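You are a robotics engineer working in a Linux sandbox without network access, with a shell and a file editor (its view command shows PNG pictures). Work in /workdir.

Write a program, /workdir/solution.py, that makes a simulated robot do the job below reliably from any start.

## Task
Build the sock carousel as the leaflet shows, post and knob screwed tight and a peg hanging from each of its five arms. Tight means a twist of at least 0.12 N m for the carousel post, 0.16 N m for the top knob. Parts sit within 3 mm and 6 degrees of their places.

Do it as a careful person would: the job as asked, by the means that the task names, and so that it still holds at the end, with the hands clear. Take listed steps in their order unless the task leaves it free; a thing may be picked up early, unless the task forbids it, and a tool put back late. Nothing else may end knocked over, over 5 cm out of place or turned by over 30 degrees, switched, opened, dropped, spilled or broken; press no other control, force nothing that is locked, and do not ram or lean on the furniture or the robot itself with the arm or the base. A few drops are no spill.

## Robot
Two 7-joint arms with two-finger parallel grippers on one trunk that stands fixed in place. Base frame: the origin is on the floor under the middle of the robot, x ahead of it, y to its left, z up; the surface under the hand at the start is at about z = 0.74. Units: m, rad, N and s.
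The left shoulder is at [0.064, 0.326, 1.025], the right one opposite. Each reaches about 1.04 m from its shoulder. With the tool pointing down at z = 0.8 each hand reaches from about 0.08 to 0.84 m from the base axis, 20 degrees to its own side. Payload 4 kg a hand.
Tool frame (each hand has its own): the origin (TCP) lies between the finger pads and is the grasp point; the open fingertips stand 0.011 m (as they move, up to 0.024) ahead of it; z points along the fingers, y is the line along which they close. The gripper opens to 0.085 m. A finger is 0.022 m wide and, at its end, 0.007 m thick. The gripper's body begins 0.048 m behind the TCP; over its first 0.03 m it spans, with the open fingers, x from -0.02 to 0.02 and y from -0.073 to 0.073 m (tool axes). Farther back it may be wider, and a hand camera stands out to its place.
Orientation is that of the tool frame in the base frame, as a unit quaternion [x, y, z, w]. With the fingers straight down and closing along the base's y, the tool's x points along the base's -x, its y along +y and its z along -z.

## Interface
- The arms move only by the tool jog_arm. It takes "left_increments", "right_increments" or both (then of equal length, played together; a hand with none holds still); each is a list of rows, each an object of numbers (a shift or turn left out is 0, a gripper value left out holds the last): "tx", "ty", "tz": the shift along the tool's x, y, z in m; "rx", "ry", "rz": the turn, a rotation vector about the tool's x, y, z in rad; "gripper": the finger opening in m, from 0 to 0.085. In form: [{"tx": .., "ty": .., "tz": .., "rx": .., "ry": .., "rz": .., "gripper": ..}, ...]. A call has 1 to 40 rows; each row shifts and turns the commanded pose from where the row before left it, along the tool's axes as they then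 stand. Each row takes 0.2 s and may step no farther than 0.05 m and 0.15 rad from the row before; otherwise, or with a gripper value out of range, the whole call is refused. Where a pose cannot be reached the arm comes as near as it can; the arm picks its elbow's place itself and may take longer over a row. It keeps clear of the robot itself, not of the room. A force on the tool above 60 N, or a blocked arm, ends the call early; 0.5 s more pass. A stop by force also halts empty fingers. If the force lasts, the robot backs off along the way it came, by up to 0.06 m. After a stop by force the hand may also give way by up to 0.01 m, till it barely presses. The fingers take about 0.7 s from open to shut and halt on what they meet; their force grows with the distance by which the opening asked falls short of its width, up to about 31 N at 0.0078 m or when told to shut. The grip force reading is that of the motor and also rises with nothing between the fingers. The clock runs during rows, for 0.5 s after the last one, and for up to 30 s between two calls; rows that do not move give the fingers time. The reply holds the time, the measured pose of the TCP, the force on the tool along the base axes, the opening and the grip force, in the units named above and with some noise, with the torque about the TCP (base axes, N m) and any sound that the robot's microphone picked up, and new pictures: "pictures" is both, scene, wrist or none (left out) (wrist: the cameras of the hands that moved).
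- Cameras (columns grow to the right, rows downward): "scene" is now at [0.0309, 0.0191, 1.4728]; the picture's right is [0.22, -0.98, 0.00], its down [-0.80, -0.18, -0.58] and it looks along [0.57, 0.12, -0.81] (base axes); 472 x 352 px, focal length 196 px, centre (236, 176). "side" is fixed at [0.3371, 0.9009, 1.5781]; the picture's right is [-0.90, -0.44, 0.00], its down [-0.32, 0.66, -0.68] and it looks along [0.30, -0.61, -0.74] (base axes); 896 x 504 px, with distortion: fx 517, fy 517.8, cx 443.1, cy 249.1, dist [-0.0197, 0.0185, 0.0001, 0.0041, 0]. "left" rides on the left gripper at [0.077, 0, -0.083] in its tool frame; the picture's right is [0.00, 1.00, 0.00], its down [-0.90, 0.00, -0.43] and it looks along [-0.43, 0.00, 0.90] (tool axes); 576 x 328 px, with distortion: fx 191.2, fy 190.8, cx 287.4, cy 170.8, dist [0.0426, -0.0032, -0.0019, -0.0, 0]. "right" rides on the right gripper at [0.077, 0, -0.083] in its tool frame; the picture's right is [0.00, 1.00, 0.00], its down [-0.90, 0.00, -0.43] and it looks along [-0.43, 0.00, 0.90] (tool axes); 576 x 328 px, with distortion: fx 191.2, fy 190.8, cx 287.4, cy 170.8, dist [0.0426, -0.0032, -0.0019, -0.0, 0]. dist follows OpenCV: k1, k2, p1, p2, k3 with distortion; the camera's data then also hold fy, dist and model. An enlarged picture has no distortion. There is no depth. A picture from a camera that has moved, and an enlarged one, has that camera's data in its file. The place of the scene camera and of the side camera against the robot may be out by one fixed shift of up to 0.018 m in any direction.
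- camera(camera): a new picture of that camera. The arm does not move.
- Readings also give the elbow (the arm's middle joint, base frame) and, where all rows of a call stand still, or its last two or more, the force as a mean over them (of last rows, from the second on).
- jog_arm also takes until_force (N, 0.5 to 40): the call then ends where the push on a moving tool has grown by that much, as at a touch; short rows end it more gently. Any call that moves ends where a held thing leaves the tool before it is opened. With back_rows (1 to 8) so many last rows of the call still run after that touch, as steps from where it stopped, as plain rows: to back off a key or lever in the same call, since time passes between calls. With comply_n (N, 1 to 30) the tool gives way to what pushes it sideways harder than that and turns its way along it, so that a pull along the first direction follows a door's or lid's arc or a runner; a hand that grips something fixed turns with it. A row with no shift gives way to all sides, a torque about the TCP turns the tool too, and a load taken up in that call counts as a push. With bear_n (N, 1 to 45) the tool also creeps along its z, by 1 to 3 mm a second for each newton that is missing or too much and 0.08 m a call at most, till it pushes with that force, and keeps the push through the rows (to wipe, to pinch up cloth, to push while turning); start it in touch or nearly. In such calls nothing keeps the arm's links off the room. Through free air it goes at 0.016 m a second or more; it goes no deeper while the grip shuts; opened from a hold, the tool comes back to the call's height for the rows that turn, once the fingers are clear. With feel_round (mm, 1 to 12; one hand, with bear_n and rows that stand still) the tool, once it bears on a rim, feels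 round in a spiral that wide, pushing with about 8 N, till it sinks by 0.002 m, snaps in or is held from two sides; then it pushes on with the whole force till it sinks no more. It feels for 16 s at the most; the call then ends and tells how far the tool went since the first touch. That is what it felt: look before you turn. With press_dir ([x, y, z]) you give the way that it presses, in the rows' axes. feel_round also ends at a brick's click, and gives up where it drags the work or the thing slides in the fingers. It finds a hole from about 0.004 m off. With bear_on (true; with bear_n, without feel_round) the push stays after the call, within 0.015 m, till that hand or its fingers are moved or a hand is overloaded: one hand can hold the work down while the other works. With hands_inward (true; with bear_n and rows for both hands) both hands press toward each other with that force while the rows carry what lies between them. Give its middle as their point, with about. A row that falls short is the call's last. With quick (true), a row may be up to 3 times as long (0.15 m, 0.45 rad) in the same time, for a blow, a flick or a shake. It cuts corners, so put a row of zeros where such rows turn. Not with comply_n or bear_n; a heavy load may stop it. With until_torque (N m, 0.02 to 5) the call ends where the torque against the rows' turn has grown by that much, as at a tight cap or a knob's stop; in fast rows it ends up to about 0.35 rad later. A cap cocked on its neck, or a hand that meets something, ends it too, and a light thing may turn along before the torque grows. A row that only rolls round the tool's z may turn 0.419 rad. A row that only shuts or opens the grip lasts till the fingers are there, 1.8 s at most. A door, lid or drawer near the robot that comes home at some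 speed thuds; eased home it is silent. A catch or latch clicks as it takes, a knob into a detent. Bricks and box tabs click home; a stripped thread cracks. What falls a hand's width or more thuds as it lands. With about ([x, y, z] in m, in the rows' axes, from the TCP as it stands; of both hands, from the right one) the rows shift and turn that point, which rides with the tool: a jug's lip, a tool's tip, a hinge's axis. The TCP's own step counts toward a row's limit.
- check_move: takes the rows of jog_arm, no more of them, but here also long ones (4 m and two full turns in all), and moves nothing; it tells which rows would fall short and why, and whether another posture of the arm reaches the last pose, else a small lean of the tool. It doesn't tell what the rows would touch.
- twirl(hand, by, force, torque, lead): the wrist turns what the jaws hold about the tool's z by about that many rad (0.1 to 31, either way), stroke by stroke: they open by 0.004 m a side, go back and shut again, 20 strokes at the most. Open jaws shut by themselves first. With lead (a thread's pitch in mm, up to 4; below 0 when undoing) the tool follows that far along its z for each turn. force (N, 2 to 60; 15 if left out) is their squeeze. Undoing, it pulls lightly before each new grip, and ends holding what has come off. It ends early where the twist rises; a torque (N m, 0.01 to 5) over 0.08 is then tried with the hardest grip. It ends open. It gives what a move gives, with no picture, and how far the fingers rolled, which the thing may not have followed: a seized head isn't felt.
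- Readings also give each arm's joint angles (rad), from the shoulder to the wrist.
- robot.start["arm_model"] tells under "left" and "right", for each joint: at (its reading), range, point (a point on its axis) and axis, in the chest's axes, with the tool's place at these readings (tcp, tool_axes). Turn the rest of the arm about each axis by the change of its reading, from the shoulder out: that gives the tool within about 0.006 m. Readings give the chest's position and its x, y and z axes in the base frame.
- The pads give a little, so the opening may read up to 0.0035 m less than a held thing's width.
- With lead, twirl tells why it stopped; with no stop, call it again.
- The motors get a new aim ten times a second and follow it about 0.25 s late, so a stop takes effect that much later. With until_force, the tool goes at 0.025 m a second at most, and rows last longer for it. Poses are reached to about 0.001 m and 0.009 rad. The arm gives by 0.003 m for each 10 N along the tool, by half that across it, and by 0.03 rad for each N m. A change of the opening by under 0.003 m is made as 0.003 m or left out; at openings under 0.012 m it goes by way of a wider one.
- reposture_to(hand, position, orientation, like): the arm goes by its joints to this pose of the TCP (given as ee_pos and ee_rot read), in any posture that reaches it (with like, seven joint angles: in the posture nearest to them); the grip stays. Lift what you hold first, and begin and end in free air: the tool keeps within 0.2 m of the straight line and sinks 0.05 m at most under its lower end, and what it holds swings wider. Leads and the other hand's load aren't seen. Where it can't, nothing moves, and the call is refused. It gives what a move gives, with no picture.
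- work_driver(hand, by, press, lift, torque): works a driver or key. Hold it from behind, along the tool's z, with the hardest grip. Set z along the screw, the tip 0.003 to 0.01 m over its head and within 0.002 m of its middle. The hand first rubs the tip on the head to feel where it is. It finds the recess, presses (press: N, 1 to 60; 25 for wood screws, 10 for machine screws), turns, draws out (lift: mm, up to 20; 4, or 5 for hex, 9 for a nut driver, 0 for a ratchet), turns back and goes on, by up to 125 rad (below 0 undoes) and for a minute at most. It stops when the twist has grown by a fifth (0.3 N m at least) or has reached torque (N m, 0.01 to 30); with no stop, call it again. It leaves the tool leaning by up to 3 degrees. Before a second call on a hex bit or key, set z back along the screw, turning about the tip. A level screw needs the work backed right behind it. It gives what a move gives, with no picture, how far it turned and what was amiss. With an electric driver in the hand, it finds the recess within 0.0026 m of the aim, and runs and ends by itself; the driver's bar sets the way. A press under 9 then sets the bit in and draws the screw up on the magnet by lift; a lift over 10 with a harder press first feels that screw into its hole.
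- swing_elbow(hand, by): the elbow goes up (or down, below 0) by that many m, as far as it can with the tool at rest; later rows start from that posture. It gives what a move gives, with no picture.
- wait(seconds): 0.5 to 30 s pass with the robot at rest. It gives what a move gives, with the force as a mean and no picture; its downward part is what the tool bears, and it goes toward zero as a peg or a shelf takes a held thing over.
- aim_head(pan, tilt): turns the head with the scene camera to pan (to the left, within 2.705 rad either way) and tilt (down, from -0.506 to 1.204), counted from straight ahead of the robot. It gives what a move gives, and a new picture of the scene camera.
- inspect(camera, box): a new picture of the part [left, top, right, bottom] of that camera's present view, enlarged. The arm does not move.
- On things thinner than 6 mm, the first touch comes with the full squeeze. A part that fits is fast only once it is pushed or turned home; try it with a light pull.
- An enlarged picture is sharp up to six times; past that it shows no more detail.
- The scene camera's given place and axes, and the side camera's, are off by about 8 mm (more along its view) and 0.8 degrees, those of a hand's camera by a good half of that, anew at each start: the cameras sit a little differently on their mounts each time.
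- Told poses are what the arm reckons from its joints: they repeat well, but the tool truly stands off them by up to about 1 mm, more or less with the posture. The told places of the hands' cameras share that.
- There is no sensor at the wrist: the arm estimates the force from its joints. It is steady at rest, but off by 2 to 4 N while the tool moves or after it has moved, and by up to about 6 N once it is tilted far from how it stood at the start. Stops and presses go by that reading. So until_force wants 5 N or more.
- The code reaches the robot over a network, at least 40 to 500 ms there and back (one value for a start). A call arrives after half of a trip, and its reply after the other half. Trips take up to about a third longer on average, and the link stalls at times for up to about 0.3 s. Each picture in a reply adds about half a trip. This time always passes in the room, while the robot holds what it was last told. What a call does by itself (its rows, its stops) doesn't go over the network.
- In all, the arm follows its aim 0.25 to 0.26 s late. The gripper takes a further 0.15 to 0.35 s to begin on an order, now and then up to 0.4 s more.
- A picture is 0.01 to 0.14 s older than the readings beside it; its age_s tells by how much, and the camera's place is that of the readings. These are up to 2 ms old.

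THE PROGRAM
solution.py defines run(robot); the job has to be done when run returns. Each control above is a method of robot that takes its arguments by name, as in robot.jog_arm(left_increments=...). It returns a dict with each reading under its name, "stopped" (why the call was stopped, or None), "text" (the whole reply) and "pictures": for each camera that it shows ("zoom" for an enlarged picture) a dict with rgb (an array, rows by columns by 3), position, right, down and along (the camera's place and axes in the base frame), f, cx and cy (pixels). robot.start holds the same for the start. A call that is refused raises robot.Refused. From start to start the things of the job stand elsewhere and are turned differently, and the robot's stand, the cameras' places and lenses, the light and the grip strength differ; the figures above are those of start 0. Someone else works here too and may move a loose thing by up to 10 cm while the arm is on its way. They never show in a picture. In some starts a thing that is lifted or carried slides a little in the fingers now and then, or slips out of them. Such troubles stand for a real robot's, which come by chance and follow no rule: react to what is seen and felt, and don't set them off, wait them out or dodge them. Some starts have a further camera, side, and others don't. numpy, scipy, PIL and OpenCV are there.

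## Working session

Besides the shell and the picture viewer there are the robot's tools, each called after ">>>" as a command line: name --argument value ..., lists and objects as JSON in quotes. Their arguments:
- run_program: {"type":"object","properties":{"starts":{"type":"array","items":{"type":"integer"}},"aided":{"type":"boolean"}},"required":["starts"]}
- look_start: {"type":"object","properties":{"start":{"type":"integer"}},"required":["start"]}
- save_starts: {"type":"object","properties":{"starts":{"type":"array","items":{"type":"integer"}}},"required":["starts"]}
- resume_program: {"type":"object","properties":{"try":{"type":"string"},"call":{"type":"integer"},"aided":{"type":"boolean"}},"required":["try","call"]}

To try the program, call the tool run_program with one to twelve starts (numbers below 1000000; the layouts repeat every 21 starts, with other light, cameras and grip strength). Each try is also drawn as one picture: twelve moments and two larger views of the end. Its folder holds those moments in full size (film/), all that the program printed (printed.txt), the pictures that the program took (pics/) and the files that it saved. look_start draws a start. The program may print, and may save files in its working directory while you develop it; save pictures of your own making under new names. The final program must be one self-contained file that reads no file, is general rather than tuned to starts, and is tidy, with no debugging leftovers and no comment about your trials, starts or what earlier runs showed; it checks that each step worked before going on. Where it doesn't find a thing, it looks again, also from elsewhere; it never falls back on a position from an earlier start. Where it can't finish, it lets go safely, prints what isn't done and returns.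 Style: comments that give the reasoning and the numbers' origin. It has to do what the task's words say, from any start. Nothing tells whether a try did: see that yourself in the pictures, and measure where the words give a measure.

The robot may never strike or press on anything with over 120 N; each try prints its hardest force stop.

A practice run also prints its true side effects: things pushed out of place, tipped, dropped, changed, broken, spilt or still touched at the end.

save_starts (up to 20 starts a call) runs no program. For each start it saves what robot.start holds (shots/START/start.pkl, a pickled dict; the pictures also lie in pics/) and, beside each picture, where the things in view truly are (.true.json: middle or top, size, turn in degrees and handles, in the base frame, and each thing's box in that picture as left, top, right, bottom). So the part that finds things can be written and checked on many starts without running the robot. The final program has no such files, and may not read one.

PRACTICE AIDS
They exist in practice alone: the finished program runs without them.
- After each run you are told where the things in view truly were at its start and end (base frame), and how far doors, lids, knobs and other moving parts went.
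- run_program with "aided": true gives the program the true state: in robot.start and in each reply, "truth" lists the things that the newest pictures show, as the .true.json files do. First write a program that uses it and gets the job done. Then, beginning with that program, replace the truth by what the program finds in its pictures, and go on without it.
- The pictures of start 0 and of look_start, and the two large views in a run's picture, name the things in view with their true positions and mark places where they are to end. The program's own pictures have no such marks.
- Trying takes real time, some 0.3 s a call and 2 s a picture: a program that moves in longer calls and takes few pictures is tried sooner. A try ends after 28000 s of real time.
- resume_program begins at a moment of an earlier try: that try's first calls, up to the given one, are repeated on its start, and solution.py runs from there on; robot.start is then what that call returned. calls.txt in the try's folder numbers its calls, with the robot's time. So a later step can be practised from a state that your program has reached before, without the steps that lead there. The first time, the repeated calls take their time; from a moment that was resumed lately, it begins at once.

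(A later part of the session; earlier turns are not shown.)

>>> run_program --starts '[100,101,102,103,104,105,106,107,108,109,110,111]'

```text
start 100: the program ran to its end; ended at 2098 s after 785 calls; force stops 0; side effects: none; picture: runs/026_start100/film.png
truly, at the start (base frame, m): iron foot middle [0.6, 0.061, 0.761], turned -85.0 degrees; carousel hub middle [0.424, 0.221, 0.752], turned 38.0 degrees; carousel arm middle [0.645, 0.454, 0.747], turned -24.0 degrees; hanging peg middle [0.46, 0.099, 0.749], turned -29.0 degrees; carousel arm middle [0.556, 0.19, 0.747], turned -15.0 degrees; hanging peg middle [0.407, -0.295, 0.749], turned 149.0 degrees; carousel arm middle [0.644, 0.32, 0.759], turned 95.0 degrees; hanging peg middle [0.755, 0.011, 0.749], turned 46.0 degrees; carousel arm middle [0.685, 0.323, 0.759], turned 95.0 degrees; hanging peg middle [0.411, -0.128, 0.749], turned -168.0 degrees; carousel arm middle [0.45, 0.341, 0.747], turned -164.0 degrees; hanging peg middle [0.727, 0.171, 0.749], turned 124.0 degrees; locking disc middle [0.555, -0.089, 0.745], turned 50.0 degrees; carousel post middle [0.833, -0.234, 0.755], turned -103.0 degrees; top knob middle [0.872, 0.102, 0.752], turned -63.0 degrees; peg rack middle [0.65, -0.205, 0.771], turned -90.0 degrees
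truly, at the end (base frame, m): iron foot middle [0.6, 0.061, 0.761], turned -85.0 degrees; carousel hub middle [0.599, 0.061, 0.906], turned 148.0 degrees; carousel arm middle [0.616, 0.13, 0.915], turned 77.0 degrees; hanging peg middle [0.511, -0.014, 0.908], turned -171.0 degrees; carousel arm middle [0.546, 0.016, 0.915], turned -140.0 degrees; hanging peg middle [0.502, 0.123, 0.908], turned -32.0 degrees; carousel arm middle [0.54, 0.099, 0.915], turned 148.0 degrees; hanging peg middle [0.642, -0.047, 0.909], turned -178.0 degrees; carousel arm middle [0.625, -0.004, 0.915], turned -68.0 degrees; hanging peg middle [0.712, 0.07, 0.908], turned 64.0 degrees; carousel arm middle [0.669, 0.066, 0.915], turned 4.0 degrees; hanging peg middle [0.626, 0.174, 0.908], turned 44.0 degrees; locking disc middle [0.6, 0.061, 0.935], turned 119.0 degrees; carousel post middle [0.6, 0.061, 0.86], turned 66.0 degrees; top knob middle [0.6, 0.061, 0.952], turned 170.0 degrees; arm rest middle [0.645, 0.308, 0.751], turned -85.0 degrees
Setback: no post can be taken as it lies.
Setback: no post can be taken as it lies.
Setback: no loose peg is to be found.
Setback: no loose peg is to be found.
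Setback: no loose peg is to be found.
Setback: no loose peg is to be found.
Setback: no loose peg is to be found.
Setback: no loose peg is to be found.
Giving up.
Not mounted: peg.

start 101: the program ran to its end; ended at 1531 s after 472 calls; force stops 0; side effects: none; picture: runs/026_start101/film.png
truly, at the start (base frame, m): iron foot middle [0.598, 0.026, 0.761], turned -85.0 degrees; carousel hub middle [0.751, 0.143, 0.752], turned 164.0 degrees; carousel arm middle [0.554, 0.4, 0.747], turned -20.0 degrees; hanging peg middle [0.652, -0.115, 0.749], turned -33.0 degrees; carousel arm middle [0.468, 0.071, 0.747], turned 105.0 degrees; hanging peg middle [0.617, -0.383, 0.749], turned 146.0 degrees; carousel arm middle [0.666, 0.29, 0.759], turned 69.0 degrees; hanging peg middle [0.445, -0.153, 0.749], turned 118.0 degrees; carousel arm middle [0.395, 0.285, 0.747], turned -91.0 degrees; hanging peg middle [0.449, -0.228, 0.749], turned 96.0 degrees; carousel arm middle [0.72, -0.009, 0.747], turned -89.0 degrees; hanging peg middle [0.838, -0.282, 0.749], turned -20.0 degrees; locking disc middle [0.492, -0.344, 0.745], turned 150.0 degrees; carousel post middle [0.556, -0.161, 0.755], turned 126.0 degrees; top knob middle [0.797, -0.009, 0.752], turned -154.0 degrees; arm rest middle [0.661, 0.279, 0.751], turned -111.0 degrees
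truly, at the end (base frame, m): iron foot middle [0.598, 0.026, 0.761], turned -85.0 degrees; carousel hub middle [0.599, 0.025, 0.906], turned 140.0 degrees; carousel arm middle [0.616, -0.042, 0.915], turned -76.0 degrees; hanging peg middle [0.628, -0.086, 0.909], turned -166.0 degrees; carousel arm middle [0.668, 0.02, 0.915], turned -4.0 degrees; hanging peg middle [0.503, -0.037, 0.908], turned -149.0 degrees; carousel arm middle [0.545, 0.071, 0.915], turned 139.0 degrees; hanging peg middle [0.64, 0.134, 0.909], turned 47.0 degrees; carousel arm middle [0.624, 0.091, 0.915], turned 68.0 degrees; hanging peg middle [0.713, 0.016, 0.908], turned 177.0 degrees; carousel arm middle [0.54, -0.012, 0.915], turned -147.0 degrees; hanging peg middle [0.512, 0.102, 0.908], turned -14.0 degrees; locking disc middle [0.598, 0.025, 0.935], turned -162.0 degrees; carousel post middle [0.598, 0.026, 0.86], turned 126.0 degrees; top knob middle [0.598, 0.026, 0.952], turned 44.0 degrees; peg rack middle [0.65, -0.255, 0.771], turned -90.0 degrees
Setback: the hub has slipped.
Setback: the arm has slipped.
The carousel is built.

start 102: the program ran to its end; ended at 1452 s after 464 calls; force stops 0; side effects: none; picture: runs/026_start102/film.png
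truly, at the start (base frame, m): iron foot middle [0.555, -0.086, 0.761], turned -92.0 degrees; carousel hub middle [0.384, -0.111, 0.752], turned 88.0 degrees; carousel arm middle [0.574, 0.056, 0.747], turned 153.0 degrees; hanging peg middle [0.496, -0.448, 0.749], turned -91.0 degrees; carousel arm middle [0.38, 0.274, 0.747], turned 19.0 degrees; hanging peg middle [0.8, -0.366, 0.749], turned 121.0 degrees; carousel arm middle [0.392, 0.087, 0.747], turned -74.0 degrees; hanging peg middle [0.59, -0.251, 0.749], turned 141.0 degrees; carousel arm middle [0.623, 0.181, 0.759], turned 88.0 degrees; hanging peg middle [0.565, -0.441, 0.749], turned 93.0 degrees; carousel arm middle [0.71, 0.049, 0.747], turned 75.0 degrees; hanging peg middle [0.791, -0.059, 0.749], turned 28.0 degrees; locking disc middle [0.512, -0.261, 0.745], turned -154.0 degrees; carousel post middle [0.787, -0.245, 0.755], turned 26.0 degrees; top knob middle [0.677, -0.08, 0.752], turned -159.0 degrees; peg rack middle [0.6, -0.355, 0.771], turned -90.0 degrees
truly, at the end (base frame, m): iron foot middle [0.555, -0.086, 0.761], turned -93.0 degrees; carousel hub middle [0.555, -0.086, 0.906], turned 107.0 degrees; carousel arm middle [0.531, -0.151, 0.915], turned -111.0 degrees; hanging peg middle [0.439, -0.082, 0.909], turned 179.0 degrees; carousel arm middle [0.537, -0.018, 0.915], turned 104.0 degrees; hanging peg middle [0.652, -0.025, 0.909], turned -95.0 degrees; carousel arm middle [0.611, -0.128, 0.915], turned -36.0 degrees; hanging peg middle [0.646, -0.154, 0.908], turned 117.0 degrees; carousel arm middle [0.614, -0.048, 0.915], turned 32.0 degrees; hanging peg middle [0.514, -0.194, 0.908], turned 74.0 degrees; carousel arm middle [0.485, -0.084, 0.915], turned 178.0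 degrees; hanging peg middle [0.524, 0.026, 0.908], turned 78.0 degrees; locking disc middle [0.554, -0.086, 0.935], turned -153.0 degrees; carousel post middle [0.555, -0.086, 0.86], turned 153.0 degrees; top knob middle [0.555, -0.086, 0.952], turned -8.0 degrees; peg rack middle [0.6, -0.355, 0.771], turned -90.0 degrees
Setback: the peg has slipped.
The carousel is built.

start 103: the program ran to its end; ended at 1269 s after 392 calls; force stops 0; side effects: none; picture: runs/026_start103/film.png
truly, at the start (base frame, m): iron foot middle [0.61, 0.11, 0.761], turned -90.0 degrees; carousel hub middle [0.571, 0.285, 0.752], turned 91.0 degrees; carousel arm middle [0.428, 0.355, 0.747], turned 124.0 degrees; hanging peg middle [0.85, -0.012, 0.749], turned -57.0 degrees; carousel arm middle [0.617, 0.392, 0.759], turned 90.0 degrees; hanging peg middle [0.435, 0.013, 0.749], turned 23.0 degrees; carousel arm middle [0.703, 0.28, 0.747], turned -156.0 degrees; hanging peg middle [0.434, 0.109, 0.749], turned 54.0 degrees; carousel arm middle [0.561, 0.496, 0.747], turned 179.0 degrees; hanging peg middle [0.578, -0.064, 0.749], turned 9.0 degrees; carousel arm middle [0.74, 0.392, 0.759], turned 90.0 degrees; hanging peg middle [0.492, -0.115, 0.749], turned -70.0 degrees; locking disc middle [0.524, -0.289, 0.745], turned 135.0 degrees; carousel post middle [0.763, 0.181, 0.755], turned -64.0 degrees; top knob middle [0.489, 0.198, 0.752], turned 109.0 degrees; arm rest middle [0.658, 0.38, 0.751], turned -90.0 degrees
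truly, at the end (base frame, m): iron foot middle [0.61, 0.11, 0.761], turned -90.0 degrees; carousel hub middle [0.61, 0.111, 0.906], turned 98.0 degrees; carousel arm middle [0.578, 0.049, 0.915], turned -117.0 degrees; hanging peg middle [0.496, 0.129, 0.908], turned -158.0 degrees; carousel arm middle [0.659, 0.061, 0.915], turned -46.0 degrees; hanging peg middle [0.559, 0.008, 0.909], turned -147.0 degrees; carousel arm middle [0.6, 0.18, 0.915], turned 98.0 degrees; hanging peg middle [0.713, 0.16, 0.909], turned 114.0 degrees; carousel arm middle [0.673, 0.141, 0.915], turned 25.0 degrees; hanging peg middle [0.592, 0.224, 0.908], turned 125.0 degrees; carousel arm middle [0.541, 0.123, 0.915], turned 170.0 degrees; hanging peg middle [0.69, 0.028, 0.908], turned 12.0 degrees; locking disc middle [0.61, 0.11, 0.935], turned -178.0 degrees; carousel post middle [0.61, 0.11, 0.86], turned 88.0 degrees; top knob middle [0.61, 0.11, 0.952], turned 8.0 degrees; arm rest middle [0.658, 0.38, 0.751], turned -90.0 degrees
Setback: the fingers did not get round the knob.
The carousel is built.

start 104: the program ran to its end; ended at 1406 s after 427 calls; force stops 0; side effects: none; picture: runs/026_start104/film.png
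truly, at the start (base frame, m): iron foot middle [0.533, -0.045, 0.761], turned -23.0 degrees; carousel hub middle [0.498, 0.134, 0.752], turned 58.0 degrees; carousel arm middle [0.377, 0.124, 0.747], turned 150.0 degrees; hanging peg middle [0.647, -0.405, 0.749], turned 15.0 degrees; carousel arm middle [0.644, 0.277, 0.759], turned 68.0 degrees; hanging peg middle [0.806, -0.301, 0.749], turned 55.0 degrees; carousel arm middle [0.682, 0.261, 0.759], turned 68.0 degrees; hanging peg middle [0.495, -0.285, 0.749], turned -53.0 degrees; carousel arm middle [0.755, 0.151, 0.747], turned -175.0 degrees; hanging peg middle [0.555, -0.204, 0.749], turned 123.0 degrees; carousel arm middle [0.721, -0.05, 0.747], turned -93.0 degrees; hanging peg middle [0.746, -0.405, 0.749], turned -91.0 degrees; locking disc middle [0.792, -0.012, 0.745], turned 103.0 degrees; carousel post middle [0.461, -0.2, 0.755], turned -158.0 degrees; top knob middle [0.706, 0.085, 0.752], turned 106.0 degrees; peg rack middle [0.65, -0.305, 0.771], turned -90.0 degrees
truly, at the end (base frame, m): iron foot middle [0.533, -0.045, 0.761], turned -23.0 degrees; carousel hub middle [0.534, -0.045, 0.906], turned 123.0 degrees; carousel arm middle [0.528, -0.115, 0.915], turned -94.0 degrees; hanging peg middle [0.608, 0.045, 0.908], turned 111.0 degrees; carousel arm middle [0.578, 0.01, 0.915], turned 51.0 degrees; hanging peg middle [0.524, -0.16, 0.908], turned 57.0 degrees; carousel arm middle [0.466, -0.063, 0.915], turned -165.0 degrees; hanging peg middle [0.422, -0.075, 0.909], turned -166.0 degrees; carousel arm middle [0.495, 0.014, 0.915], turned 123.0 degrees; hanging peg middle [0.471, 0.05, 0.908], turned -176.0 degrees; carousel arm middle [0.598, -0.072, 0.915], turned -23.0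 degrees; hanging peg middle [0.641, -0.09, 0.909], turned -170.0 degrees; locking disc middle [0.533, -0.044, 0.935], turned 56.0 degrees; carousel post middle [0.533, -0.045, 0.86], turned 4.0 degrees; top knob middle [0.533, -0.045, 0.952], turned -56.0 degrees; peg rack middle [0.65, -0.305, 0.771], turned -90.0 degrees
The carousel is built.

start 105: the program ran to its end; ended at 1388 s after 442 calls; force stops 0; side effects: none; picture: runs/026_start105/film.png
truly, at the start (base frame, m): iron foot middle [0.731, 0.127, 0.761], turned 175.0 degrees; carousel hub middle [0.514, 0.289, 0.752], turned 153.0 degrees; carousel arm middle [0.54, 0.028, 0.747], turned -69.0 degrees; hanging peg middle [0.606, -0.047, 0.749], turned 0.0 degrees; carousel arm middle [0.579, 0.443, 0.759], turned 78.0 degrees; hanging peg middle [0.623, -0.286, 0.749], turned -151.0 degrees; carousel arm middle [0.346, 0.133, 0.747], turned -97.0 degrees; hanging peg middle [0.417, -0.207, 0.749], turned -158.0 degrees; carousel arm middle [0.438, 0.526, 0.747], turned 79.0 degrees; hanging peg middle [0.801, -0.059, 0.749], turned -50.0 degrees; carousel arm middle [0.482, 0.181, 0.747], turned 174.0 degrees; hanging peg middle [0.431, 0.01, 0.749], turned -117.0 degrees; locking disc middle [0.43, -0.109, 0.745], turned -2.0 degrees; carousel post middle [0.759, -0.229, 0.755], turned 18.0 degrees; top knob middle [0.317, 0.343, 0.752], turned 46.0 degrees; peg rack middle [0.6, -0.155, 0.771], turned -90.0 degrees
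truly, at the end (base frame, m): iron foot middle [0.688, 0.142, 0.761], turned 177.0 degrees; carousel hub middle [0.687, 0.142, 0.906], turned 141.0 degrees; carousel arm middle [0.711, 0.208, 0.915], turned 70.0 degrees; hanging peg middle [0.726, 0.25, 0.908], turned 99.0 degrees; carousel arm middle [0.629, 0.103, 0.915], turned -147.0 degrees; hanging peg middle [0.59, 0.078, 0.908], turned 125.0 degrees; carousel arm middle [0.757, 0.138, 0.915], turned -3.0 degrees; hanging peg middle [0.801, 0.135, 0.908], turned 117.0 degrees; carousel arm middle [0.705, 0.074, 0.915], turned -75.0 degrees; hanging peg middle [0.596, 0.215, 0.908], turned 111.0 degrees; carousel arm middle [0.633, 0.186, 0.915], turned 141.0 degrees; hanging peg middle [0.716, 0.029, 0.909], turned 165.0 degrees; locking disc middle [0.688, 0.143, 0.935], turned -5.0 degrees; carousel post middle [0.688, 0.142, 0.86], turned 97.0 degrees; top knob middle [0.688, 0.142, 0.952], turned -22.0 degrees; arm rest middle [0.616, 0.423, 0.751], turned -102.0 degrees
The carousel is built.

start 106: the program ran to its end; ended at 3858 s after 1708 calls; force stops 0; side effects: none; picture: runs/026_start106/film.png
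truly, at the start (base frame, m): iron foot middle [0.608, 0.046, 0.761], turned -91.0 degrees; carousel hub middle [0.661, 0.234, 0.752], turned 50.0 degrees; carousel arm middle [0.72, 0.019, 0.757], turned -92.0 degrees; hanging peg middle [0.372, -0.157, 0.749], turned 19.0 degrees; carousel arm middle [0.481, 0.468, 0.747], turned 144.0 degrees; hanging peg middle [0.496, -0.196, 0.749], turned -2.0 degrees; carousel arm middle [0.477, 0.209, 0.747], turned -167.0 degrees; hanging peg middle [0.591, -0.267, 0.749], turned -17.0 degrees; carousel arm middle [0.78, 0.276, 0.747], turned 93.0 degrees; hanging peg middle [0.746, -0.298, 0.749], turned -70.0 degrees; carousel arm middle [0.823, 0.061, 0.747], turned -160.0 degrees; hanging peg middle [0.388, 0.011, 0.749], turned 148.0 degrees; locking disc middle [0.569, -0.085, 0.745], turned 14.0 degrees; carousel post middle [0.785, -0.018, 0.755], turned -108.0 degrees; top knob middle [0.758, 0.145, 0.752], turned 4.0 degrees; peg rack middle [0.65, -0.205, 0.771], turned -90.0 degrees
truly, at the end (base frame, m): iron foot middle [0.608, 0.046, 0.761], turned -91.0 degrees; carousel hub middle [0.608, 0.046, 0.906], turned -6.0 degrees; carousel arm middle [0.636, 0.11, 0.915], turned 66.0 degrees; hanging peg middle [0.523, 0.122, 0.908], turned -160.0 degrees; carousel arm middle [0.547, 0.011, 0.915], turned -150.0 degrees; hanging peg middle [0.653, 0.152, 0.908], turned 70.0 degrees; carousel arm middle [0.623, -0.023, 0.915], turned -78.0 degrees; hanging peg middle [0.631, -0.069, 0.908], turned 162.0 degrees; carousel arm middle [0.678, 0.038, 0.915], turned -6.0 degrees; hanging peg middle [0.509, -0.013, 0.909], turned -152.0 degrees; carousel arm middle [0.556, 0.092, 0.915], turned 138.0 degrees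; hanging peg middle [0.722, 0.032, 0.908], turned -48.0 degrees; locking disc middle [0.608, 0.047, 0.935], turned 146.0 degrees; carousel post middle [0.608, 0.046, 0.86], turned -148.0 degrees; top knob middle [0.608, 0.046, 0.952], turned 70.0 degrees; arm rest middle [0.64, 0.333, 0.751], turned -90.0 degrees
Setback: the hub has slipped.
Setback: the knob has slipped.
Setback: the knob does not go into its seat.
Setback: the knob does not go into its seat.
Setback: the knob does not go into its seat.
Setback: the knob does not go into its seat.
Setback: the knob does not go into its seat.
Setback: the knob does not go into its seat.
Setback: the knob does not go into its seat.
Setback: the knob has slipped.
Setback: the knob does not go into its seat.
Setback: the knob has slipped.
Setback: the knob does not go into its seat.
Setback: the knob has slid too far in the fingers.
Setback: the knob does not go into its seat.
Setback: the knob has slid too far in the fingers.
Setback: the knob has slipped.
Setback: the peg has slipped.
The carousel is built.

start 107: the program ran to its end; ended at 1504 s after 518 calls; force stops 0; side effects: none; picture: runs/026_start107/film.png
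truly, at the start (base frame, m): iron foot middle [0.511, 0.019, 0.761], turned 92.0 degrees; carousel hub middle [0.546, -0.124, 0.752], turned 118.0 degrees; carousel arm middle [0.588, 0.189, 0.747], turned 33.0 degrees; hanging peg middle [0.665, -0.07, 0.749], turned 133.0 degrees; carousel arm middle [0.736, 0.106, 0.747], turned -89.0 degrees; hanging peg middle [0.774, -0.189, 0.749], turned 117.0 degrees; carousel arm middle [0.411, 0.161, 0.747], turned -144.0 degrees; hanging peg middle [0.807, -0.029, 0.749], turned -154.0 degrees; carousel arm middle [0.628, 0.353, 0.759], turned 102.0 degrees; hanging peg middle [0.485, -0.338, 0.749], turned -110.0 degrees; carousel arm middle [0.668, 0.361, 0.759], turned 102.0 degrees; hanging peg middle [0.382, -0.261, 0.749], turned -167.0 degrees; locking disc middle [0.34, -0.056, 0.745], turned -7.0 degrees; carousel post middle [0.64, 0.022, 0.755], turned -107.0 degrees; top knob middle [0.712, 0.233, 0.752], turned -179.0 degrees; peg rack middle [0.6, -0.255, 0.771], turned -90.0 degrees
truly, at the end (base frame, m): iron foot middle [0.511, 0.019, 0.761], turned 92.0 degrees; carousel hub middle [0.511, 0.019, 0.906], turned 165.0 degrees; carousel arm middle [0.444, 0.04, 0.915], turned 162.0 degrees; hanging peg middle [0.619, 0.06, 0.908], turned 18.0 degrees; carousel arm middle [0.576, 0.043, 0.915], turned 20.0 degrees; hanging peg middle [0.402, 0.053, 0.909], turned -147.0 degrees; carousel arm middle [0.473, -0.039, 0.915], turned -123.0 degrees; hanging peg middle [0.581, -0.074, 0.908], turned 96.0 degrees; carousel arm middle [0.553, -0.036, 0.915], turned -53.0 degrees; hanging peg middle [0.499, 0.132, 0.908], turned 92.0 degrees; carousel arm middle [0.504, 0.088, 0.915], turned 96.0 degrees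; hanging peg middle [0.449, -0.078, 0.908], turned -29.0 degrees; locking disc middle [0.511, 0.02, 0.935], turned 66.0 degrees; carousel post middle [0.511, 0.019, 0.86], turned -28.0 degrees; top knob middle [0.511, 0.019, 0.952], turned 100.0 degrees; arm rest middle [0.59, 0.332, 0.751], turned -78.0 degrees
Setback: the peg has slipped.
Setback: the peg does not go into its seat.
The carousel is built.

start 108: the program ran to its end; ended at 1395 s after 430 calls; force stops 0; side effects: none; picture: runs/026_start108/film.png
truly, at the start (base frame, m): iron foot middle [0.509, 0.063, 0.761], turned -173.0 degrees; carousel hub middle [0.345, 0.248, 0.752], turned 116.0 degrees; carousel arm middle [0.514, 0.384, 0.759], turned 85.0 degrees; hanging peg middle [0.873, -0.084, 0.749], turned 161.0 degrees; carousel arm middle [0.555, 0.38, 0.759], turned 85.0 degrees; hanging peg middle [0.36, -0.073, 0.749], turned -120.0 degrees; carousel arm middle [0.399, 0.403, 0.747], turned -137.0 degrees; hanging peg middle [0.49, -0.273, 0.749], turned 27.0 degrees; carousel arm middle [0.637, 0.373, 0.759], turned 85.0 degrees; hanging peg middle [0.463, -0.115, 0.749], turned -82.0 degrees; carousel arm middle [0.781, 0.007, 0.747], turned -71.0 degrees; hanging peg middle [0.804, -0.094, 0.749], turned -89.0 degrees; locking disc middle [0.701, -0.315, 0.745], turned -115.0 degrees; carousel post middle [0.701, 0.122, 0.755], turned -100.0 degrees; top knob middle [0.635, 0.257, 0.752], turned 7.0 degrees; peg rack middle [0.6, -0.205, 0.771], turned -90.0 degrees
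truly, at the end (base frame, m): iron foot middle [0.509, 0.063, 0.761], turned -173.0 degrees; carousel hub middle [0.509, 0.064, 0.906], turned 45.0 degrees; carousel arm middle [0.44, 0.053, 0.915], turned -171.0 degrees; hanging peg middle [0.456, 0.166, 0.908], turned 116.0 degrees; carousel arm middle [0.559, 0.113, 0.915], turned 45.0 degrees; hanging peg middle [0.396, 0.045, 0.908], turned -170.0 degrees; carousel arm middle [0.478, 0.126, 0.915], turned 117.0 degrees; hanging peg middle [0.612, 0.008, 0.908], turned 180.0 degrees; carousel arm middle [0.498, -0.006, 0.915], turned -99.0 degrees; hanging peg middle [0.591, 0.146, 0.909], turned 12.0 degrees; carousel arm middle [0.571, 0.031, 0.915], turned -27.0 degrees; hanging peg middle [0.491, -0.049, 0.909], turned 107.0 degrees; locking disc middle [0.508, 0.063, 0.935], turned 26.0 degrees; carousel post middle [0.509, 0.063, 0.86], turned -31.0 degrees; top knob middle [0.509, 0.063, 0.952], turned 159.0 degrees; arm rest middle [0.593, 0.364, 0.751], turned -95.0 degrees
Setback: the knob has slipped.
The carousel is built.

start 109: the program ran to its end; ended at 1411 s after 443 calls; force stops 0; side effects: none; picture: runs/026_start109/film.png
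truly, at the start (base frame, m): iron foot middle [0.66, 0.11, 0.761], turned -90.0 degrees; carousel hub middle [0.806, 0.272, 0.752], turned 67.0 degrees; carousel arm middle [0.425, 0.178, 0.747], turned -92.0 degrees; hanging peg middle [0.665, -0.278, 0.749], turned 145.0 degrees; carousel arm middle [0.793, 0.15, 0.747], turned 61.0 degrees; hanging peg middle [0.505, 0.12, 0.749], turned 61.0 degrees; carousel arm middle [0.69, 0.395, 0.759], turned 90.0 degrees; hanging peg middle [0.763, -0.272, 0.749], turned -7.0 degrees; carousel arm middle [0.635, 0.277, 0.747], turned -151.0 degrees; hanging peg middle [0.513, -0.055, 0.749], turned 117.0 degrees; carousel arm middle [0.511, 0.376, 0.747], turned 78.0 degrees; hanging peg middle [0.634, -0.069, 0.749], turned -63.0 degrees; locking disc middle [0.429, 0.029, 0.745], turned 22.0 degrees; carousel post middle [0.854, 0.119, 0.755], turned -87.0 degrees; top knob middle [0.746, 0.473, 0.752], turned -124.0 degrees; arm rest middle [0.69, 0.383, 0.751], turned -90.0 degrees
truly, at the end (base frame, m): iron foot middle [0.66, 0.11, 0.761], turned -90.0 degrees; carousel hub middle [0.659, 0.11, 0.906], turned 57.0 degrees; carousel arm middle [0.594, 0.085, 0.915], turned -159.0 degrees; hanging peg middle [0.585, 0.2, 0.908], turned 100.0 degrees; carousel arm middle [0.662, 0.04, 0.915], turned -88.0 degrees; hanging peg middle [0.662, -0.005, 0.909], turned 91.0 degrees; carousel arm middle [0.726, 0.089, 0.915], turned -19.0 degrees; hanging peg middle [0.55, 0.069, 0.908], turned 81.0 degrees; carousel arm middle [0.698, 0.168, 0.915], turned 56.0 degrees; hanging peg middle [0.769, 0.073, 0.908], turned -168.0 degrees; carousel arm middle [0.614, 0.164, 0.915], turned 130.0 degrees; hanging peg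 middle [0.725, 0.205, 0.908], turned 55.0 degrees; locking disc middle [0.661, 0.11, 0.935], turned 56.0 degrees; carousel post middle [0.66, 0.11, 0.86], turned 60.0 degrees; top knob middle [0.66, 0.11, 0.952], turned -120.0 degrees; arm rest middle [0.69, 0.382, 0.751], turned -90.0 degrees
The carousel is built.

start 110: the program ran to its end; ended at 2797 s after 682 calls; force stops 0; side effects: none; picture: runs/026_start110/film.png
truly, at the start (base frame, m): iron foot middle [0.62, 0.006, 0.761], turned -177.0 degrees; carousel hub middle [0.586, 0.164, 0.752], turned -52.0 degrees; carousel arm middle [0.561, 0.37, 0.759], turned 67.0 degrees; hanging peg middle [0.472, -0.27, 0.749], turned -146.0 degrees; carousel arm middle [0.598, 0.354, 0.759], turned 67.0 degrees; hanging peg middle [0.809, -0.182, 0.749], turned 46.0 degrees; carousel arm middle [0.479, 0.053, 0.747], turned -111.0 degrees; hanging peg middle [0.369, -0.133, 0.749], turned 156.0 degrees; carousel arm middle [0.355, 0.208, 0.747], turned -109.0 degrees; hanging peg middle [0.587, -0.347, 0.749], turned 23.0 degrees; carousel arm middle [0.789, 0.087, 0.747], turned -128.0 degrees; hanging peg middle [0.831, -0.327, 0.749], turned -94.0 degrees; locking disc middle [0.478, -0.095, 0.745], turned -13.0 degrees; carousel post middle [0.595, -0.162, 0.755], turned -55.0 degrees; top knob middle [0.67, 0.224, 0.752], turned 14.0 degrees; arm rest middle [0.631, 0.327, 0.751], turned -113.0 degrees
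truly, at the end (base frame, m): iron foot middle [0.62, 0.006, 0.761], turned -177.0 degrees; carousel hub middle [0.619, 0.006, 0.906], turned -44.0 degrees; carousel arm middle [0.681, 0.039, 0.915], turned 28.0 degrees; hanging peg middle [0.721, 0.061, 0.908], turned -1.0 degrees; carousel arm middle [0.588, -0.056, 0.915], turned -116.0 degrees; hanging peg middle [0.597, 0.12, 0.908], turned 99.0 degrees; carousel arm middle [0.606, 0.075, 0.915], turned 100.0 degrees; hanging peg middle [0.7, -0.076, 0.909], turned 105.0 degrees; carousel arm middle [0.55, 0.017, 0.915], turned 171.0 degrees; hanging peg middle [0.568, -0.097, 0.908], turned 61.0 degrees; carousel arm middle [0.669, -0.043, 0.915], turned -45.0 degrees; hanging peg middle [0.503, 0.025, 0.908], turned 83.0 degrees; locking disc middle [0.62, 0.007, 0.935], turned 23.0 degrees; carousel post middle [0.62, 0.006, 0.86], turned -82.0 degrees; top knob middle [0.62, 0.006, 0.952], turned -64.0 degrees; arm rest middle [0.631, 0.326, 0.751], turned -112.0 degrees
Setback: the post has slipped.
Setback: no post can be taken as it lies.
Setback: the post has slid too far in the fingers.
Setback: no post can be taken as it lies.
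Setback: the fingers did not get round the arm.
Setback: the arm has slipped.
Setback: the arm has slipped.
Setback: no arm can be taken as it lies.
Setback: no arm can be taken as it lies.
Setback: the disc has slipped.
The carousel is built.

start 111: the program ran to its end; ended at 1359 s after 399 calls; force stops 0; side effects: none; picture: runs/026_start111/film.png
truly, at the start (base frame, m): iron foot middle [0.553, 0.145, 0.761], turned -93.0 degrees; carousel hub middle [0.345, 0.398, 0.752], turned -158.0 degrees; carousel arm middle [0.374, 0.257, 0.747], turned 61.0 degrees; hanging peg middle [0.546, -0.232, 0.749], turned -6.0 degrees; carousel arm middle [0.497, 0.309, 0.747], turned -36.0 degrees; hanging peg middle [0.44, -0.155, 0.749], turned 26.0 degrees; carousel arm middle [0.743, 0.274, 0.747], turned -61.0 degrees; hanging peg middle [0.435, -0.012, 0.749], turned -46.0 degrees; carousel arm middle [0.596, 0.312, 0.747], turned -108.0 degrees; hanging peg middle [0.702, -0.203, 0.749], turned 38.0 degrees; carousel arm middle [0.672, 0.445, 0.759], turned 90.0 degrees; hanging peg middle [0.871, 0.009, 0.749], turned -39.0 degrees; locking disc middle [0.391, 0.083, 0.745], turned 35.0 degrees; carousel post middle [0.705, 0.121, 0.755], turned -60.0 degrees; top knob middle [0.761, 0.489, 0.752], turned -19.0 degrees; peg rack middle [0.6, -0.105, 0.771], turned -90.0 degrees
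truly, at the end (base frame, m): iron foot middle [0.553, 0.145, 0.761], turned -93.0 degrees; carousel hub middle [0.553, 0.145, 0.906], turned -121.0 degrees; carousel arm middle [0.549, 0.214, 0.915], turned 93.0 degrees; hanging peg middle [0.497, 0.046, 0.909], turned 85.0 degrees; carousel arm middle [0.485, 0.158, 0.915], turned 170.0 degrees; hanging peg middle [0.441, 0.167, 0.908], turned 115.0 degrees; carousel arm middle [0.618, 0.171, 0.915], turned 22.0 degrees; hanging peg middle [0.546, 0.258, 0.908], turned 149.0 degrees; carousel arm middle [0.519, 0.085, 0.915], turned -120.0 degrees; hanging peg middle [0.661, 0.186, 0.909], turned 176.0 degrees; carousel arm middle [0.6, 0.092, 0.915], turned -48.0 degrees; hanging peg middle [0.63, 0.057, 0.908], turned -178.0 degrees; locking disc middle [0.553, 0.145, 0.935], turned -36.0 degrees; carousel post middle [0.553, 0.145, 0.86], turned -154.0 degrees; top knob middle [0.553, 0.145, 0.952], turned -117.0 degrees; arm rest middle [0.59, 0.432, 0.751], turned -90.0 degrees
Setback: the arm has slipped.
Setback: the peg has slipped.
The carousel is built.
```

```bash
cd /workdir; ls runs/026_start100 runs/026_start106; ls runs/026_start100/pics | wc -l; tail -5 runs/026_start100/calls.txt | cut -c1-200; cat show.py; cat devhook.py | head -120
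```

```text
runs/026_start100:
calls.txt
film
film.png
pics
printed.txt
solution.py

runs/026_start106:
calls.txt
film
film.png
pics
printed.txt
solution.py
480
778 2087.7 s reposture_to
779 2087.8 s inspect
780 2089.5 s reposture_to
781 2089.7 s inspect
782 2098.0 s reposture_to
from dev import *
run=sys.argv[1] if os.path.exists(sys.argv[1]) else 'runs/'+sys.argv[1]
ns=[int(a) for a in sys.argv[2:] if a.isdigit()];raw='raw' in sys.argv
allv=sorted(int(os.path.basename(f)[1:5]) for f in glob.glob(run+'/v*.pkl'))
ims=[];os.path.exists('v/a.png') and os.remove('v/a.png')
for n in ns:
    v=V(run,n);later=[m for m in allv if m>n]
    st=pickle.load(open(f'{run}/v{later[0]:04d}.pkl','rb'))['state'] if later and 'before' not in sys.argv else (v.state if 'before' in sys.argv else last_state(run))
    w=world_of(st);ts=w.things()
    ld=load_things(st['hands'][v.hand.name]['load'])
    if ld and v.hand.load: ts=ts+[Thing(ld[0].kind,v.tool@ld[0].pose)]
    s=520/v.rgb.shape[1]
    im=overlay(v,[] if raw else ts,s,hiders=ts)
    cv2.putText(im,str(n),(5,20),0,0.6,(255,255,0),2);ims.append(im)
sheet(ims,'v/a.png',cols=min(3,len(ims)))

# ======== development hooks
import sys, pickle, time, traceback, base64
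np.set_printoptions(precision=2, suppress=True, linewidth=200)
LOG = open("log.txt", "w")
CLOCK = [0.0, 0]
def log(*a):
    print("[%6.1f #%d]" % tuple(CLOCK), *a, file=LOG, flush=True)
def _P(p): return (p.p, p.R)
KINDS = {k.name: k for k in list(globals().values()) if isinstance(k, Kind) and k is not HEM}
def dump_things(ts): return [(t.kind.name, _P(t.pose), t.rest, t.score) for t in ts]
def load_things(ds): return [Thing(KINDS[n], Pose(*p), r, s) for n, p, r, s in ds]
KNOWN = []; JOB = []; TRUTH = []; LAST = {}
def snapshot():
    j = JOB[0]; w = j.world
    return dict(stand=dump_things(w.stand), loose=dump_things(w.loose), built=dump_things(w.built), tumbled=[k.name for k in w.tumbled], extra={k: v for k, v in vars(j).items() if isinstance(v, (bool, int, float, str, set))},
                hands={h.name: dict(lens=_P(h.lens), mount=_P(h.mount), width=h.load_width, origin=h.origin and _P(h.origin), load=dump_things([h.load] if h.load else [])) for h in j.hands})
_read = Hand.read
def read(self, reply):
    CLOCK[0] = reply["time_s"]; self.reply = reply
    return _read(self, reply)
Hand.read = read
_init = Explorer.__init__
class Counting:
    def __init__(s, r): LAST.update(r.start); s._r = r; s.start = r.start; s.Refused = r.Refused
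    def __getattr__(s, n):
        f = getattr(s._r, n)
        def g(**k):
            try: rep = f(**k)
            except s.Refused as x:
                log("REFUSED", n, {a: np.round(b, 3).tolist() if a in ("position", "like") else b for a, b in k.items() if a in ("hand", "position", "like")}, x); raise
            if time.process_time() > 1900 or CLOCK[1] > 3000: raise RuntimeError("watchdog")
            CLOCK[1] += 1; CLOCK[0] = rep.get("time_s", CLOCK[0])
            LAST.update(rep)
            if rep.get("truth"):
                TRUTH[:] = rep["truth"]
                for t in TRUTH:
                    if not any(o["name"] == t["name"] and np.linalg.norm(np.subtract(o["centre"], t["centre"])) < 0.006 for o in KNOWN):
                        KNOWN.append(t)
                        if CLOCK[1] > 15 and t["centre"][2] < 0.8: log("SEEN", t["name"], t["centre"], t["yaw"], t["tilt"])
            h = k.get("hand") or k.get("camera") or ("left" if "left_increments" in k else "right")
            if n not in ("inspect", "camera") and h in ("left", "right"):
                o = {a: b for a, b in k.items() if not a.endswith("increments") and a not in ("hand", "orientation", "like", "position")}
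                e = "" if n != "reposture_to" else (np.array(rep[h + "_ee_pos"]) - k["position"]) * 1e3
                extra = [l for l in rep["text"].split("\n") if not l.startswith(("left_", "right_", "time_s", "chest", "head pan", "left joints", "right joints"))]
                log("  ", n[:4], h[0], o, rep[h + "_ee_pos"], e, "F", rep[h + "_wrist_force"], "Tz", rep[h + "_wrist_torque"][2], "w", rep[h + "_width"], " | ".join(extra).replace("the force on the tool changed by as much as was asked; the commanded pose now lies on the row's line, as far along as the tool got", "TOUCH")[:500])
            return rep
        return g
RESUME = None
def init(self, robot):
    r = Counting(robot)
    if RESUME:
        d = pickle.loads(base64.b64decode(RESUME)); CLOCK[1] = d["call"]
        for p in d["pictures"].values(): p["rgb"] = np.zeros((328, 576, 3))
        r.start = {**d["readings"], **robot.start, "arm_model": d["arm_model"], "pictures": d["pictures"], "chest position": d["readings"]["chest position"], "chest axes": d["readings"]["chest axes"]}
    _init(self, r); JOB[:] = [self]
    if RESUME:
        st = d["state"]; w = self.world
        w.stand, w.loose, w.built = [load_things(st[k]) for k in ("stand", "loose", "built")]; w.tumbled = {KINDS[n] for n in st["tumbled"]}
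        for h in self.hands:
            x = st["hands"][h.name]; h.lens, h.mount = Pose(*x["lens"]), Pose(*x["mount"]); h.load = (load_things(x["load"]) or [None])[0]; h.load_width = x.get("width", 0); h.origin = x.get("origin") and Pose(*x["origin"])
        for k, v in st.get("extra", {}).items(): setattr(self, k, v)
def checkpoint(tag=""):
    j = JOB[0]; s = j.robot.start
    log("CHECKPOINT", tag)
    pickle.dump(dict(call=CLOCK[1], state=snapshot(), arm_model=s["arm_model"], readings={k: v for k, v in LAST.items() if k not in ("pictures", "truth", "arm_model")},
                     pictures={n: {k: (np.asarray(v).tolist()) for k, v in s["pictures"][n].items() if k != "rgb"} for n in ("left", "right")}), open("c%04d.pkl" % CLOCK[1], "wb"))
Explorer.__init__ = init
_view = View.__init__
def view_init(self, picture, hand):
    _view(self, picture, hand); self.n = CLOCK[1]
    pic = {k: v for k, v in picture.items() if k != "rgb"}
    pickle.dump(dict(pic=pic, png=cv2.imencode(".png", picture["rgb"])[1], hand=hand.name, pose=_P(hand.pose), opening=hand.opening,
                     state=snapshot(), truth=list(TRUTH)), open("v%04d.pkl" % CLOCK[1], "wb"))
View.__init__ = view_init
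_search = search
def search(view, shape, pose, spread, *a, **k):
    r = _search(view, shape, pose, spread, *a, **k)
    if "measure" in (sys._getframe(1).f_code.co_name, sys._getframe(2).f_code.co_name): return r
    name = next((n for n, kk in KINDS.items() if kk.shape is shape), "?")
    log("search", "v%d" % view.n, name, "moved", (r.pose(shape.middle) - pose(shape.middle)) * 1e3, np.degrees(Rotation.from_matrix(r.pose.R @ pose.R.T).as_rotvec()), "support %.2f/%d" % (r.support, r.count))
    return r
_fit_lens = fit_lens
def fit_lens(mount, sightings, guess):
    r = _fit_lens(mount, sightings, guess); d = mount.inv() @ r[0]
    if len(sightings) > 6: log("lens", (r[0].p - mount.p) * 1e3, Rotation.from_matrix(d.R).as_rotvec() * 1e3, "point", r[1] * 1e3, "miss", r[2] * 1e3)
    return r
_fit = fit
def fit(views, shape, pose, spread, *a, **k):
    r = _fit(views, shape, pose, spread, *a, **k)
    if sys._getframe(1).f_code.co_name not in ("search", "find_leaflet"):
        name = next((n for n, kk in KINDS.items() if kk.shape is shape), "?")
        log("fit   ", "v%d" % views[0].n, name, "moved", (r.pose(shape.middle) - pose(shape.middle)) * 1e3, np.degrees(Rotation.from_matrix(r.pose.R @ pose.R.T).as_rotvec()), "support %.2f/%d" % (r.support, r.count))
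    return r
def describe(m):
    a, b = m.thing.pose @ m.grasp, m.seat.pose @ m.grasp
    return "%s %s(%s %.2f) at %s grasp %s tilt %.0f/%.0f open %.0f way %d -> %s %s cost %.2f" % (m.hand.name, m.thing.kind.name, m.thing.rest, m.thing.score, m.thing.middle * 1e3, m.grasp.p * 1e3,
        np.degrees(np.arccos(-a.R[2, 2])), np.degrees(np.arccos(min(1, -b.R[2, 2]))), m.opening * 1e3, len(m.way_out), m.seat.rest or "seat", m.seat.pose.p * 1e3, m.cost)
_pick = Handler.pick
def pick(self, move):
    log("PICK", describe(move)); return _pick(self, move)
Handler.pick = pick
_tinit = Trouble.__init__
def tinit(self, *a):
    log("TROUBLE", *a); _tinit(self, *a)
Trouble.__init__ = tinit
def tr(*names):
    log("truth", [(t["name"], t["centre"], t["yaw"], t["tilt"]) for t in TRUTH if any(n in t["name"] for n in names)])
_mount = Builder.mount
def mount(self, kind):
    log("MOUNT", kind.name); n = len(self.world.built); _mount(self, kind)
    if len(self.world.built) > n: log("truth high", [(t["name"].split()[-1], t["centre"], t["yaw"], t["tilt"]) for t in TRUTH if t["centre"][2] > 0.8])
    checkpoint(("mounted " if len(self.world.built) > n else "moved ") + kind.name)
Builder.mount = mount
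_bear = Builder.get_bearings
def get_bearings(self):
    if not RESUME: _bear(self); checkpoint('bearings')
Builder.get_bearings = get_bearings
_print = print
def print(*a, **k):
```

View /workdir/runs/026_start100/film.png

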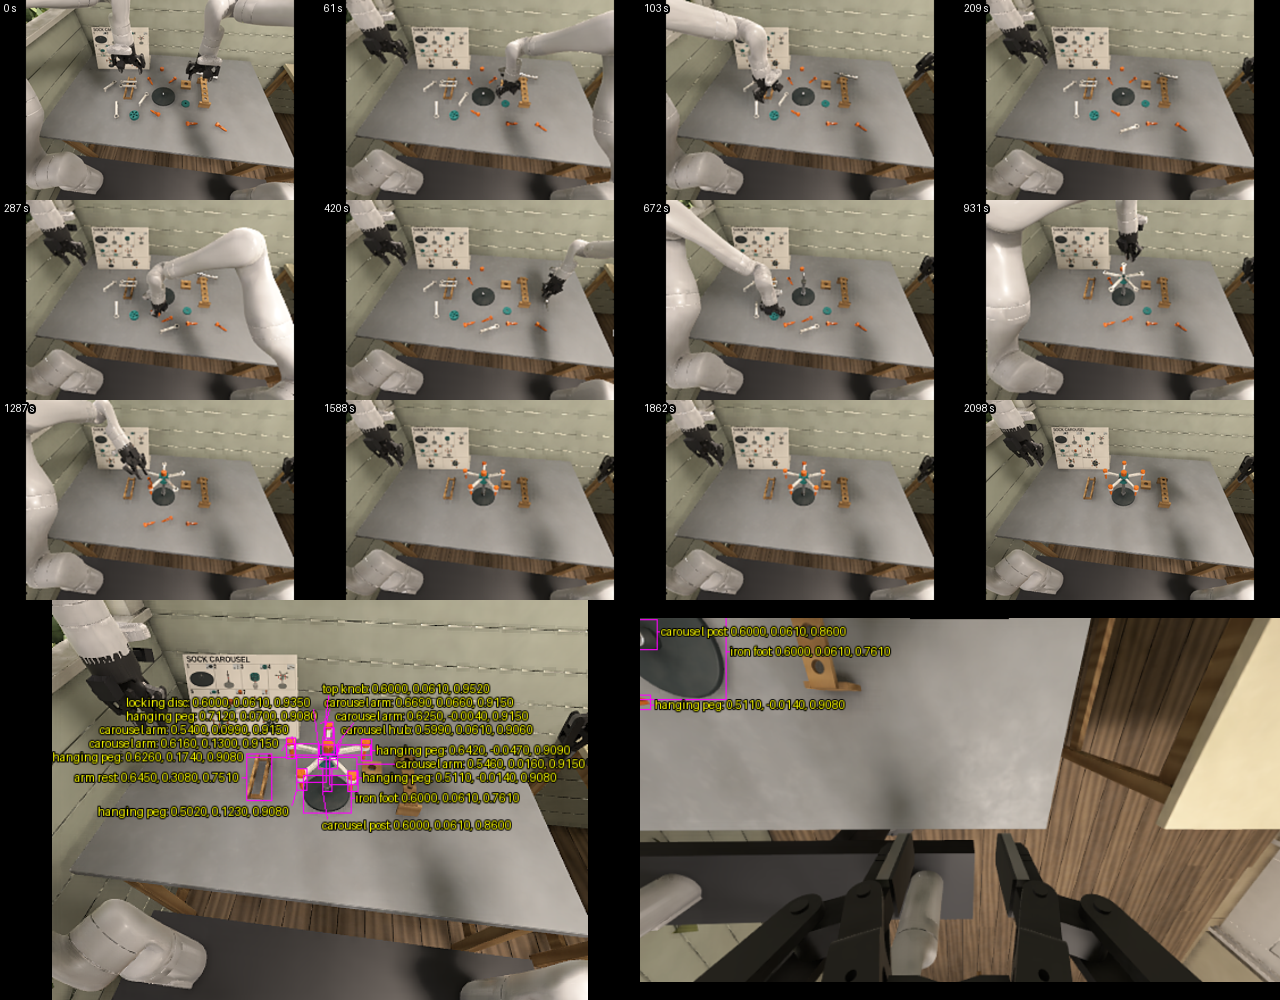

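```bash
cd /workdir && awk '$2>1330 && $2<1640' runs/026_start100/calls.txt | cut -c1-60 | awk '{printf "%s:%d:%s ", $1,$2,substr($4,1,4)} END{print ""}'; ls runs/026_start100/pics | grep png | tail -130 | tr '\n' ' '; cat runs/026_start100/pics/$(ls runs/026_start100/pics | grep json | tail -1)
```

```text
396:1330:jog_ 397:1331:repo 398:1337:jog_ 399:1339:jog_ 400:1341:jog_ 401:1347:repo 402:1347:insp 403:1349:jog_ 404:1356:repo 405:1359:repo 406:1359:insp 407:1361:repo 408:1363:jog_ 409:1364:jog_ 410:1367:jog_ 411:1374:repo 412:1382:repo 413:1382:insp 414:1383:insp 415:1384:jog_ 416:1385:repo 417:1392:jog_ 418:1393:jog_ 419:1395:jog_ 420:1400:repo 421:1402:repo 422:1402:insp 423:1403:jog_ 424:1411:repo 425:1413:repo 426:1413:insp 427:1415:repo 428:1416:repo 429:1418:jog_ 430:1420:jog_ 431:1422:jog_ 432:1424:repo 433:1429:repo 434:1429:insp 435:1429:insp 436:1431:jog_ 437:1432:repo 438:1438:jog_ 439:1439:jog_ 440:1441:jog_ 441:1445:repo 442:1445:insp 443:1450:repo 444:1452:jog_ 445:1460:repo 446:1460:insp 447:1462:repo 448:1464:jog_ 449:1466:jog_ 450:1468:jog_ 451:1471:repo 452:1474:repo 453:1477:repo 454:1485:repo 455:1486:insp 456:1486:insp 457:1488:jog_ 458:1489:repo 459:1495:jog_ 460:1496:jog_ 461:1498:jog_ 462:1506:repo 463:1506:insp 464:1513:repo 465:1513:insp 466:1522:repo 467:1522:insp 468:1528:repo 469:1532:repo 470:1533:insp 471:1535:jog_ 472:1542:repo 473:1543:repo 474:1544:insp 475:1545:repo 476:1547:repo 477:1547:insp 478:1553:repo 479:1555:repo 480:1556:insp 481:1557:repo 482:1557:insp 483:1559:repo 484:1559:insp 485:1561:repo 486:1564:repo 487:1564:insp 488:1565:repo 489:1566:insp 490:1567:repo 491:1567:insp 492:1576:repo 493:1580:repo 494:1580:insp 495:1582:repo 496:1582:insp 497:1584:repo 498:1584:insp 499:1588:repo 500:1592:repo 501:1592:insp 502:1594:repo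 503:1594:insp 504:1595:repo 505:1595:insp 506:1605:repo 507:1607:repo 508:1607:insp 509:1608:repo 510:1609:insp 511:1610:repo 512:1610:insp 513:1613:repo 514:1614:repo 515:1614:insp 516:1616:repo 517:1616:insp 518:1618:repo 519:1618:insp 520:1627:repo 521:1629:repo 522:1629:insp 523:1631:repo 524:1631:insp 525:1633:repo 526:1633:insp 527:1635:repo 528:1637:repo 529:1637:insp 530:1639:repo 531:1639:insp 
537_zoom.png 539_zoom.png 542_zoom.png 544_zoom.png 546_zoom.png 549_zoom.png 551_zoom.png 553_zoom.png 557_zoom.png 559_zoom.png 561_zoom.png 564_zoom.png 566_zoom.png 568_zoom.png 571_zoom.png 573_zoom.png 575_zoom.png 578_zoom.png 580_zoom.png 582_zoom.png 585_zoom.png 587_zoom.png 589_zoom.png 592_zoom.png 594_zoom.png 596_zoom.png 599_zoom.png 601_zoom.png 603_zoom.png 607_zoom.png 609_zoom.png 611_zoom.png 614_zoom.png 616_zoom.png 618_zoom.png 621_zoom.png 623_zoom.png 625_zoom.png 627_zoom.png 630_zoom.png 632_zoom.png 634_zoom.png 637_zoom.png 639_zoom.png 641_zoom.png 644_zoom.png 646_zoom.png 648_zoom.png 651_zoom.png 653_zoom.png 655_zoom.png 659_zoom.png 661_zoom.png 663_zoom.png 666_zoom.png 668_zoom.png 670_zoom.png 672_zoom.png 675_zoom.png 677_zoom.png 679_zoom.png 682_zoom.png 684_zoom.png 686_zoom.png 689_zoom.png 691_zoom.png 693_zoom.png 696_zoom.png 698_zoom.png 700_zoom.png 703_zoom.png 705_zoom.png 707_zoom.png 711_zoom.png 713_zoom.png 715_zoom.png 717_zoom.png 720_zoom.png 722_zoom.png 724_zoom.png 727_zoom.png 729_zoom.png 731_zoom.png 734_zoom.png 736_zoom.png 738_zoom.png 741_zoom.png 743_zoom.png 745_zoom.png 748_zoom.png 750_zoom.png 752_zoom.png 755_zoom.png 757_zoom.png 759_zoom.png 761_zoom.png 764_zoom.png 766_zoom.png 769_zoom.png 772_zoom.png 774_zoom.png 776_zoom.png 779_zoom.png 781_zoom.png 783_zoom.png 786_zoom.png 788_zoom.png 790_zoom.png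 793_zoom.png 795_zoom.png 797_zoom.png 800_zoom.png 802_zoom.png 804_zoom.png 806_zoom.png 809_zoom.png 811_zoom.png 813_zoom.png 816_zoom.png 818_zoom.png 820_zoom.png 823_zoom.png 826_zoom.png 828_zoom.png 831_zoom.png 833_zoom.png 835_zoom.png 838_zoom.png 840_zoom.png 842_zoom.png {"position": [0.648, -0.3692, 1.2498], "right": [-0.005, -1.0, -0.0], "down": [-0.9985, 0.005, -0.0548], "along": [0.0548, -0.0002, -0.9985], "f": 321.0, "cx": 287.7, "cy": 277.1, "age_s": 0.13}
```

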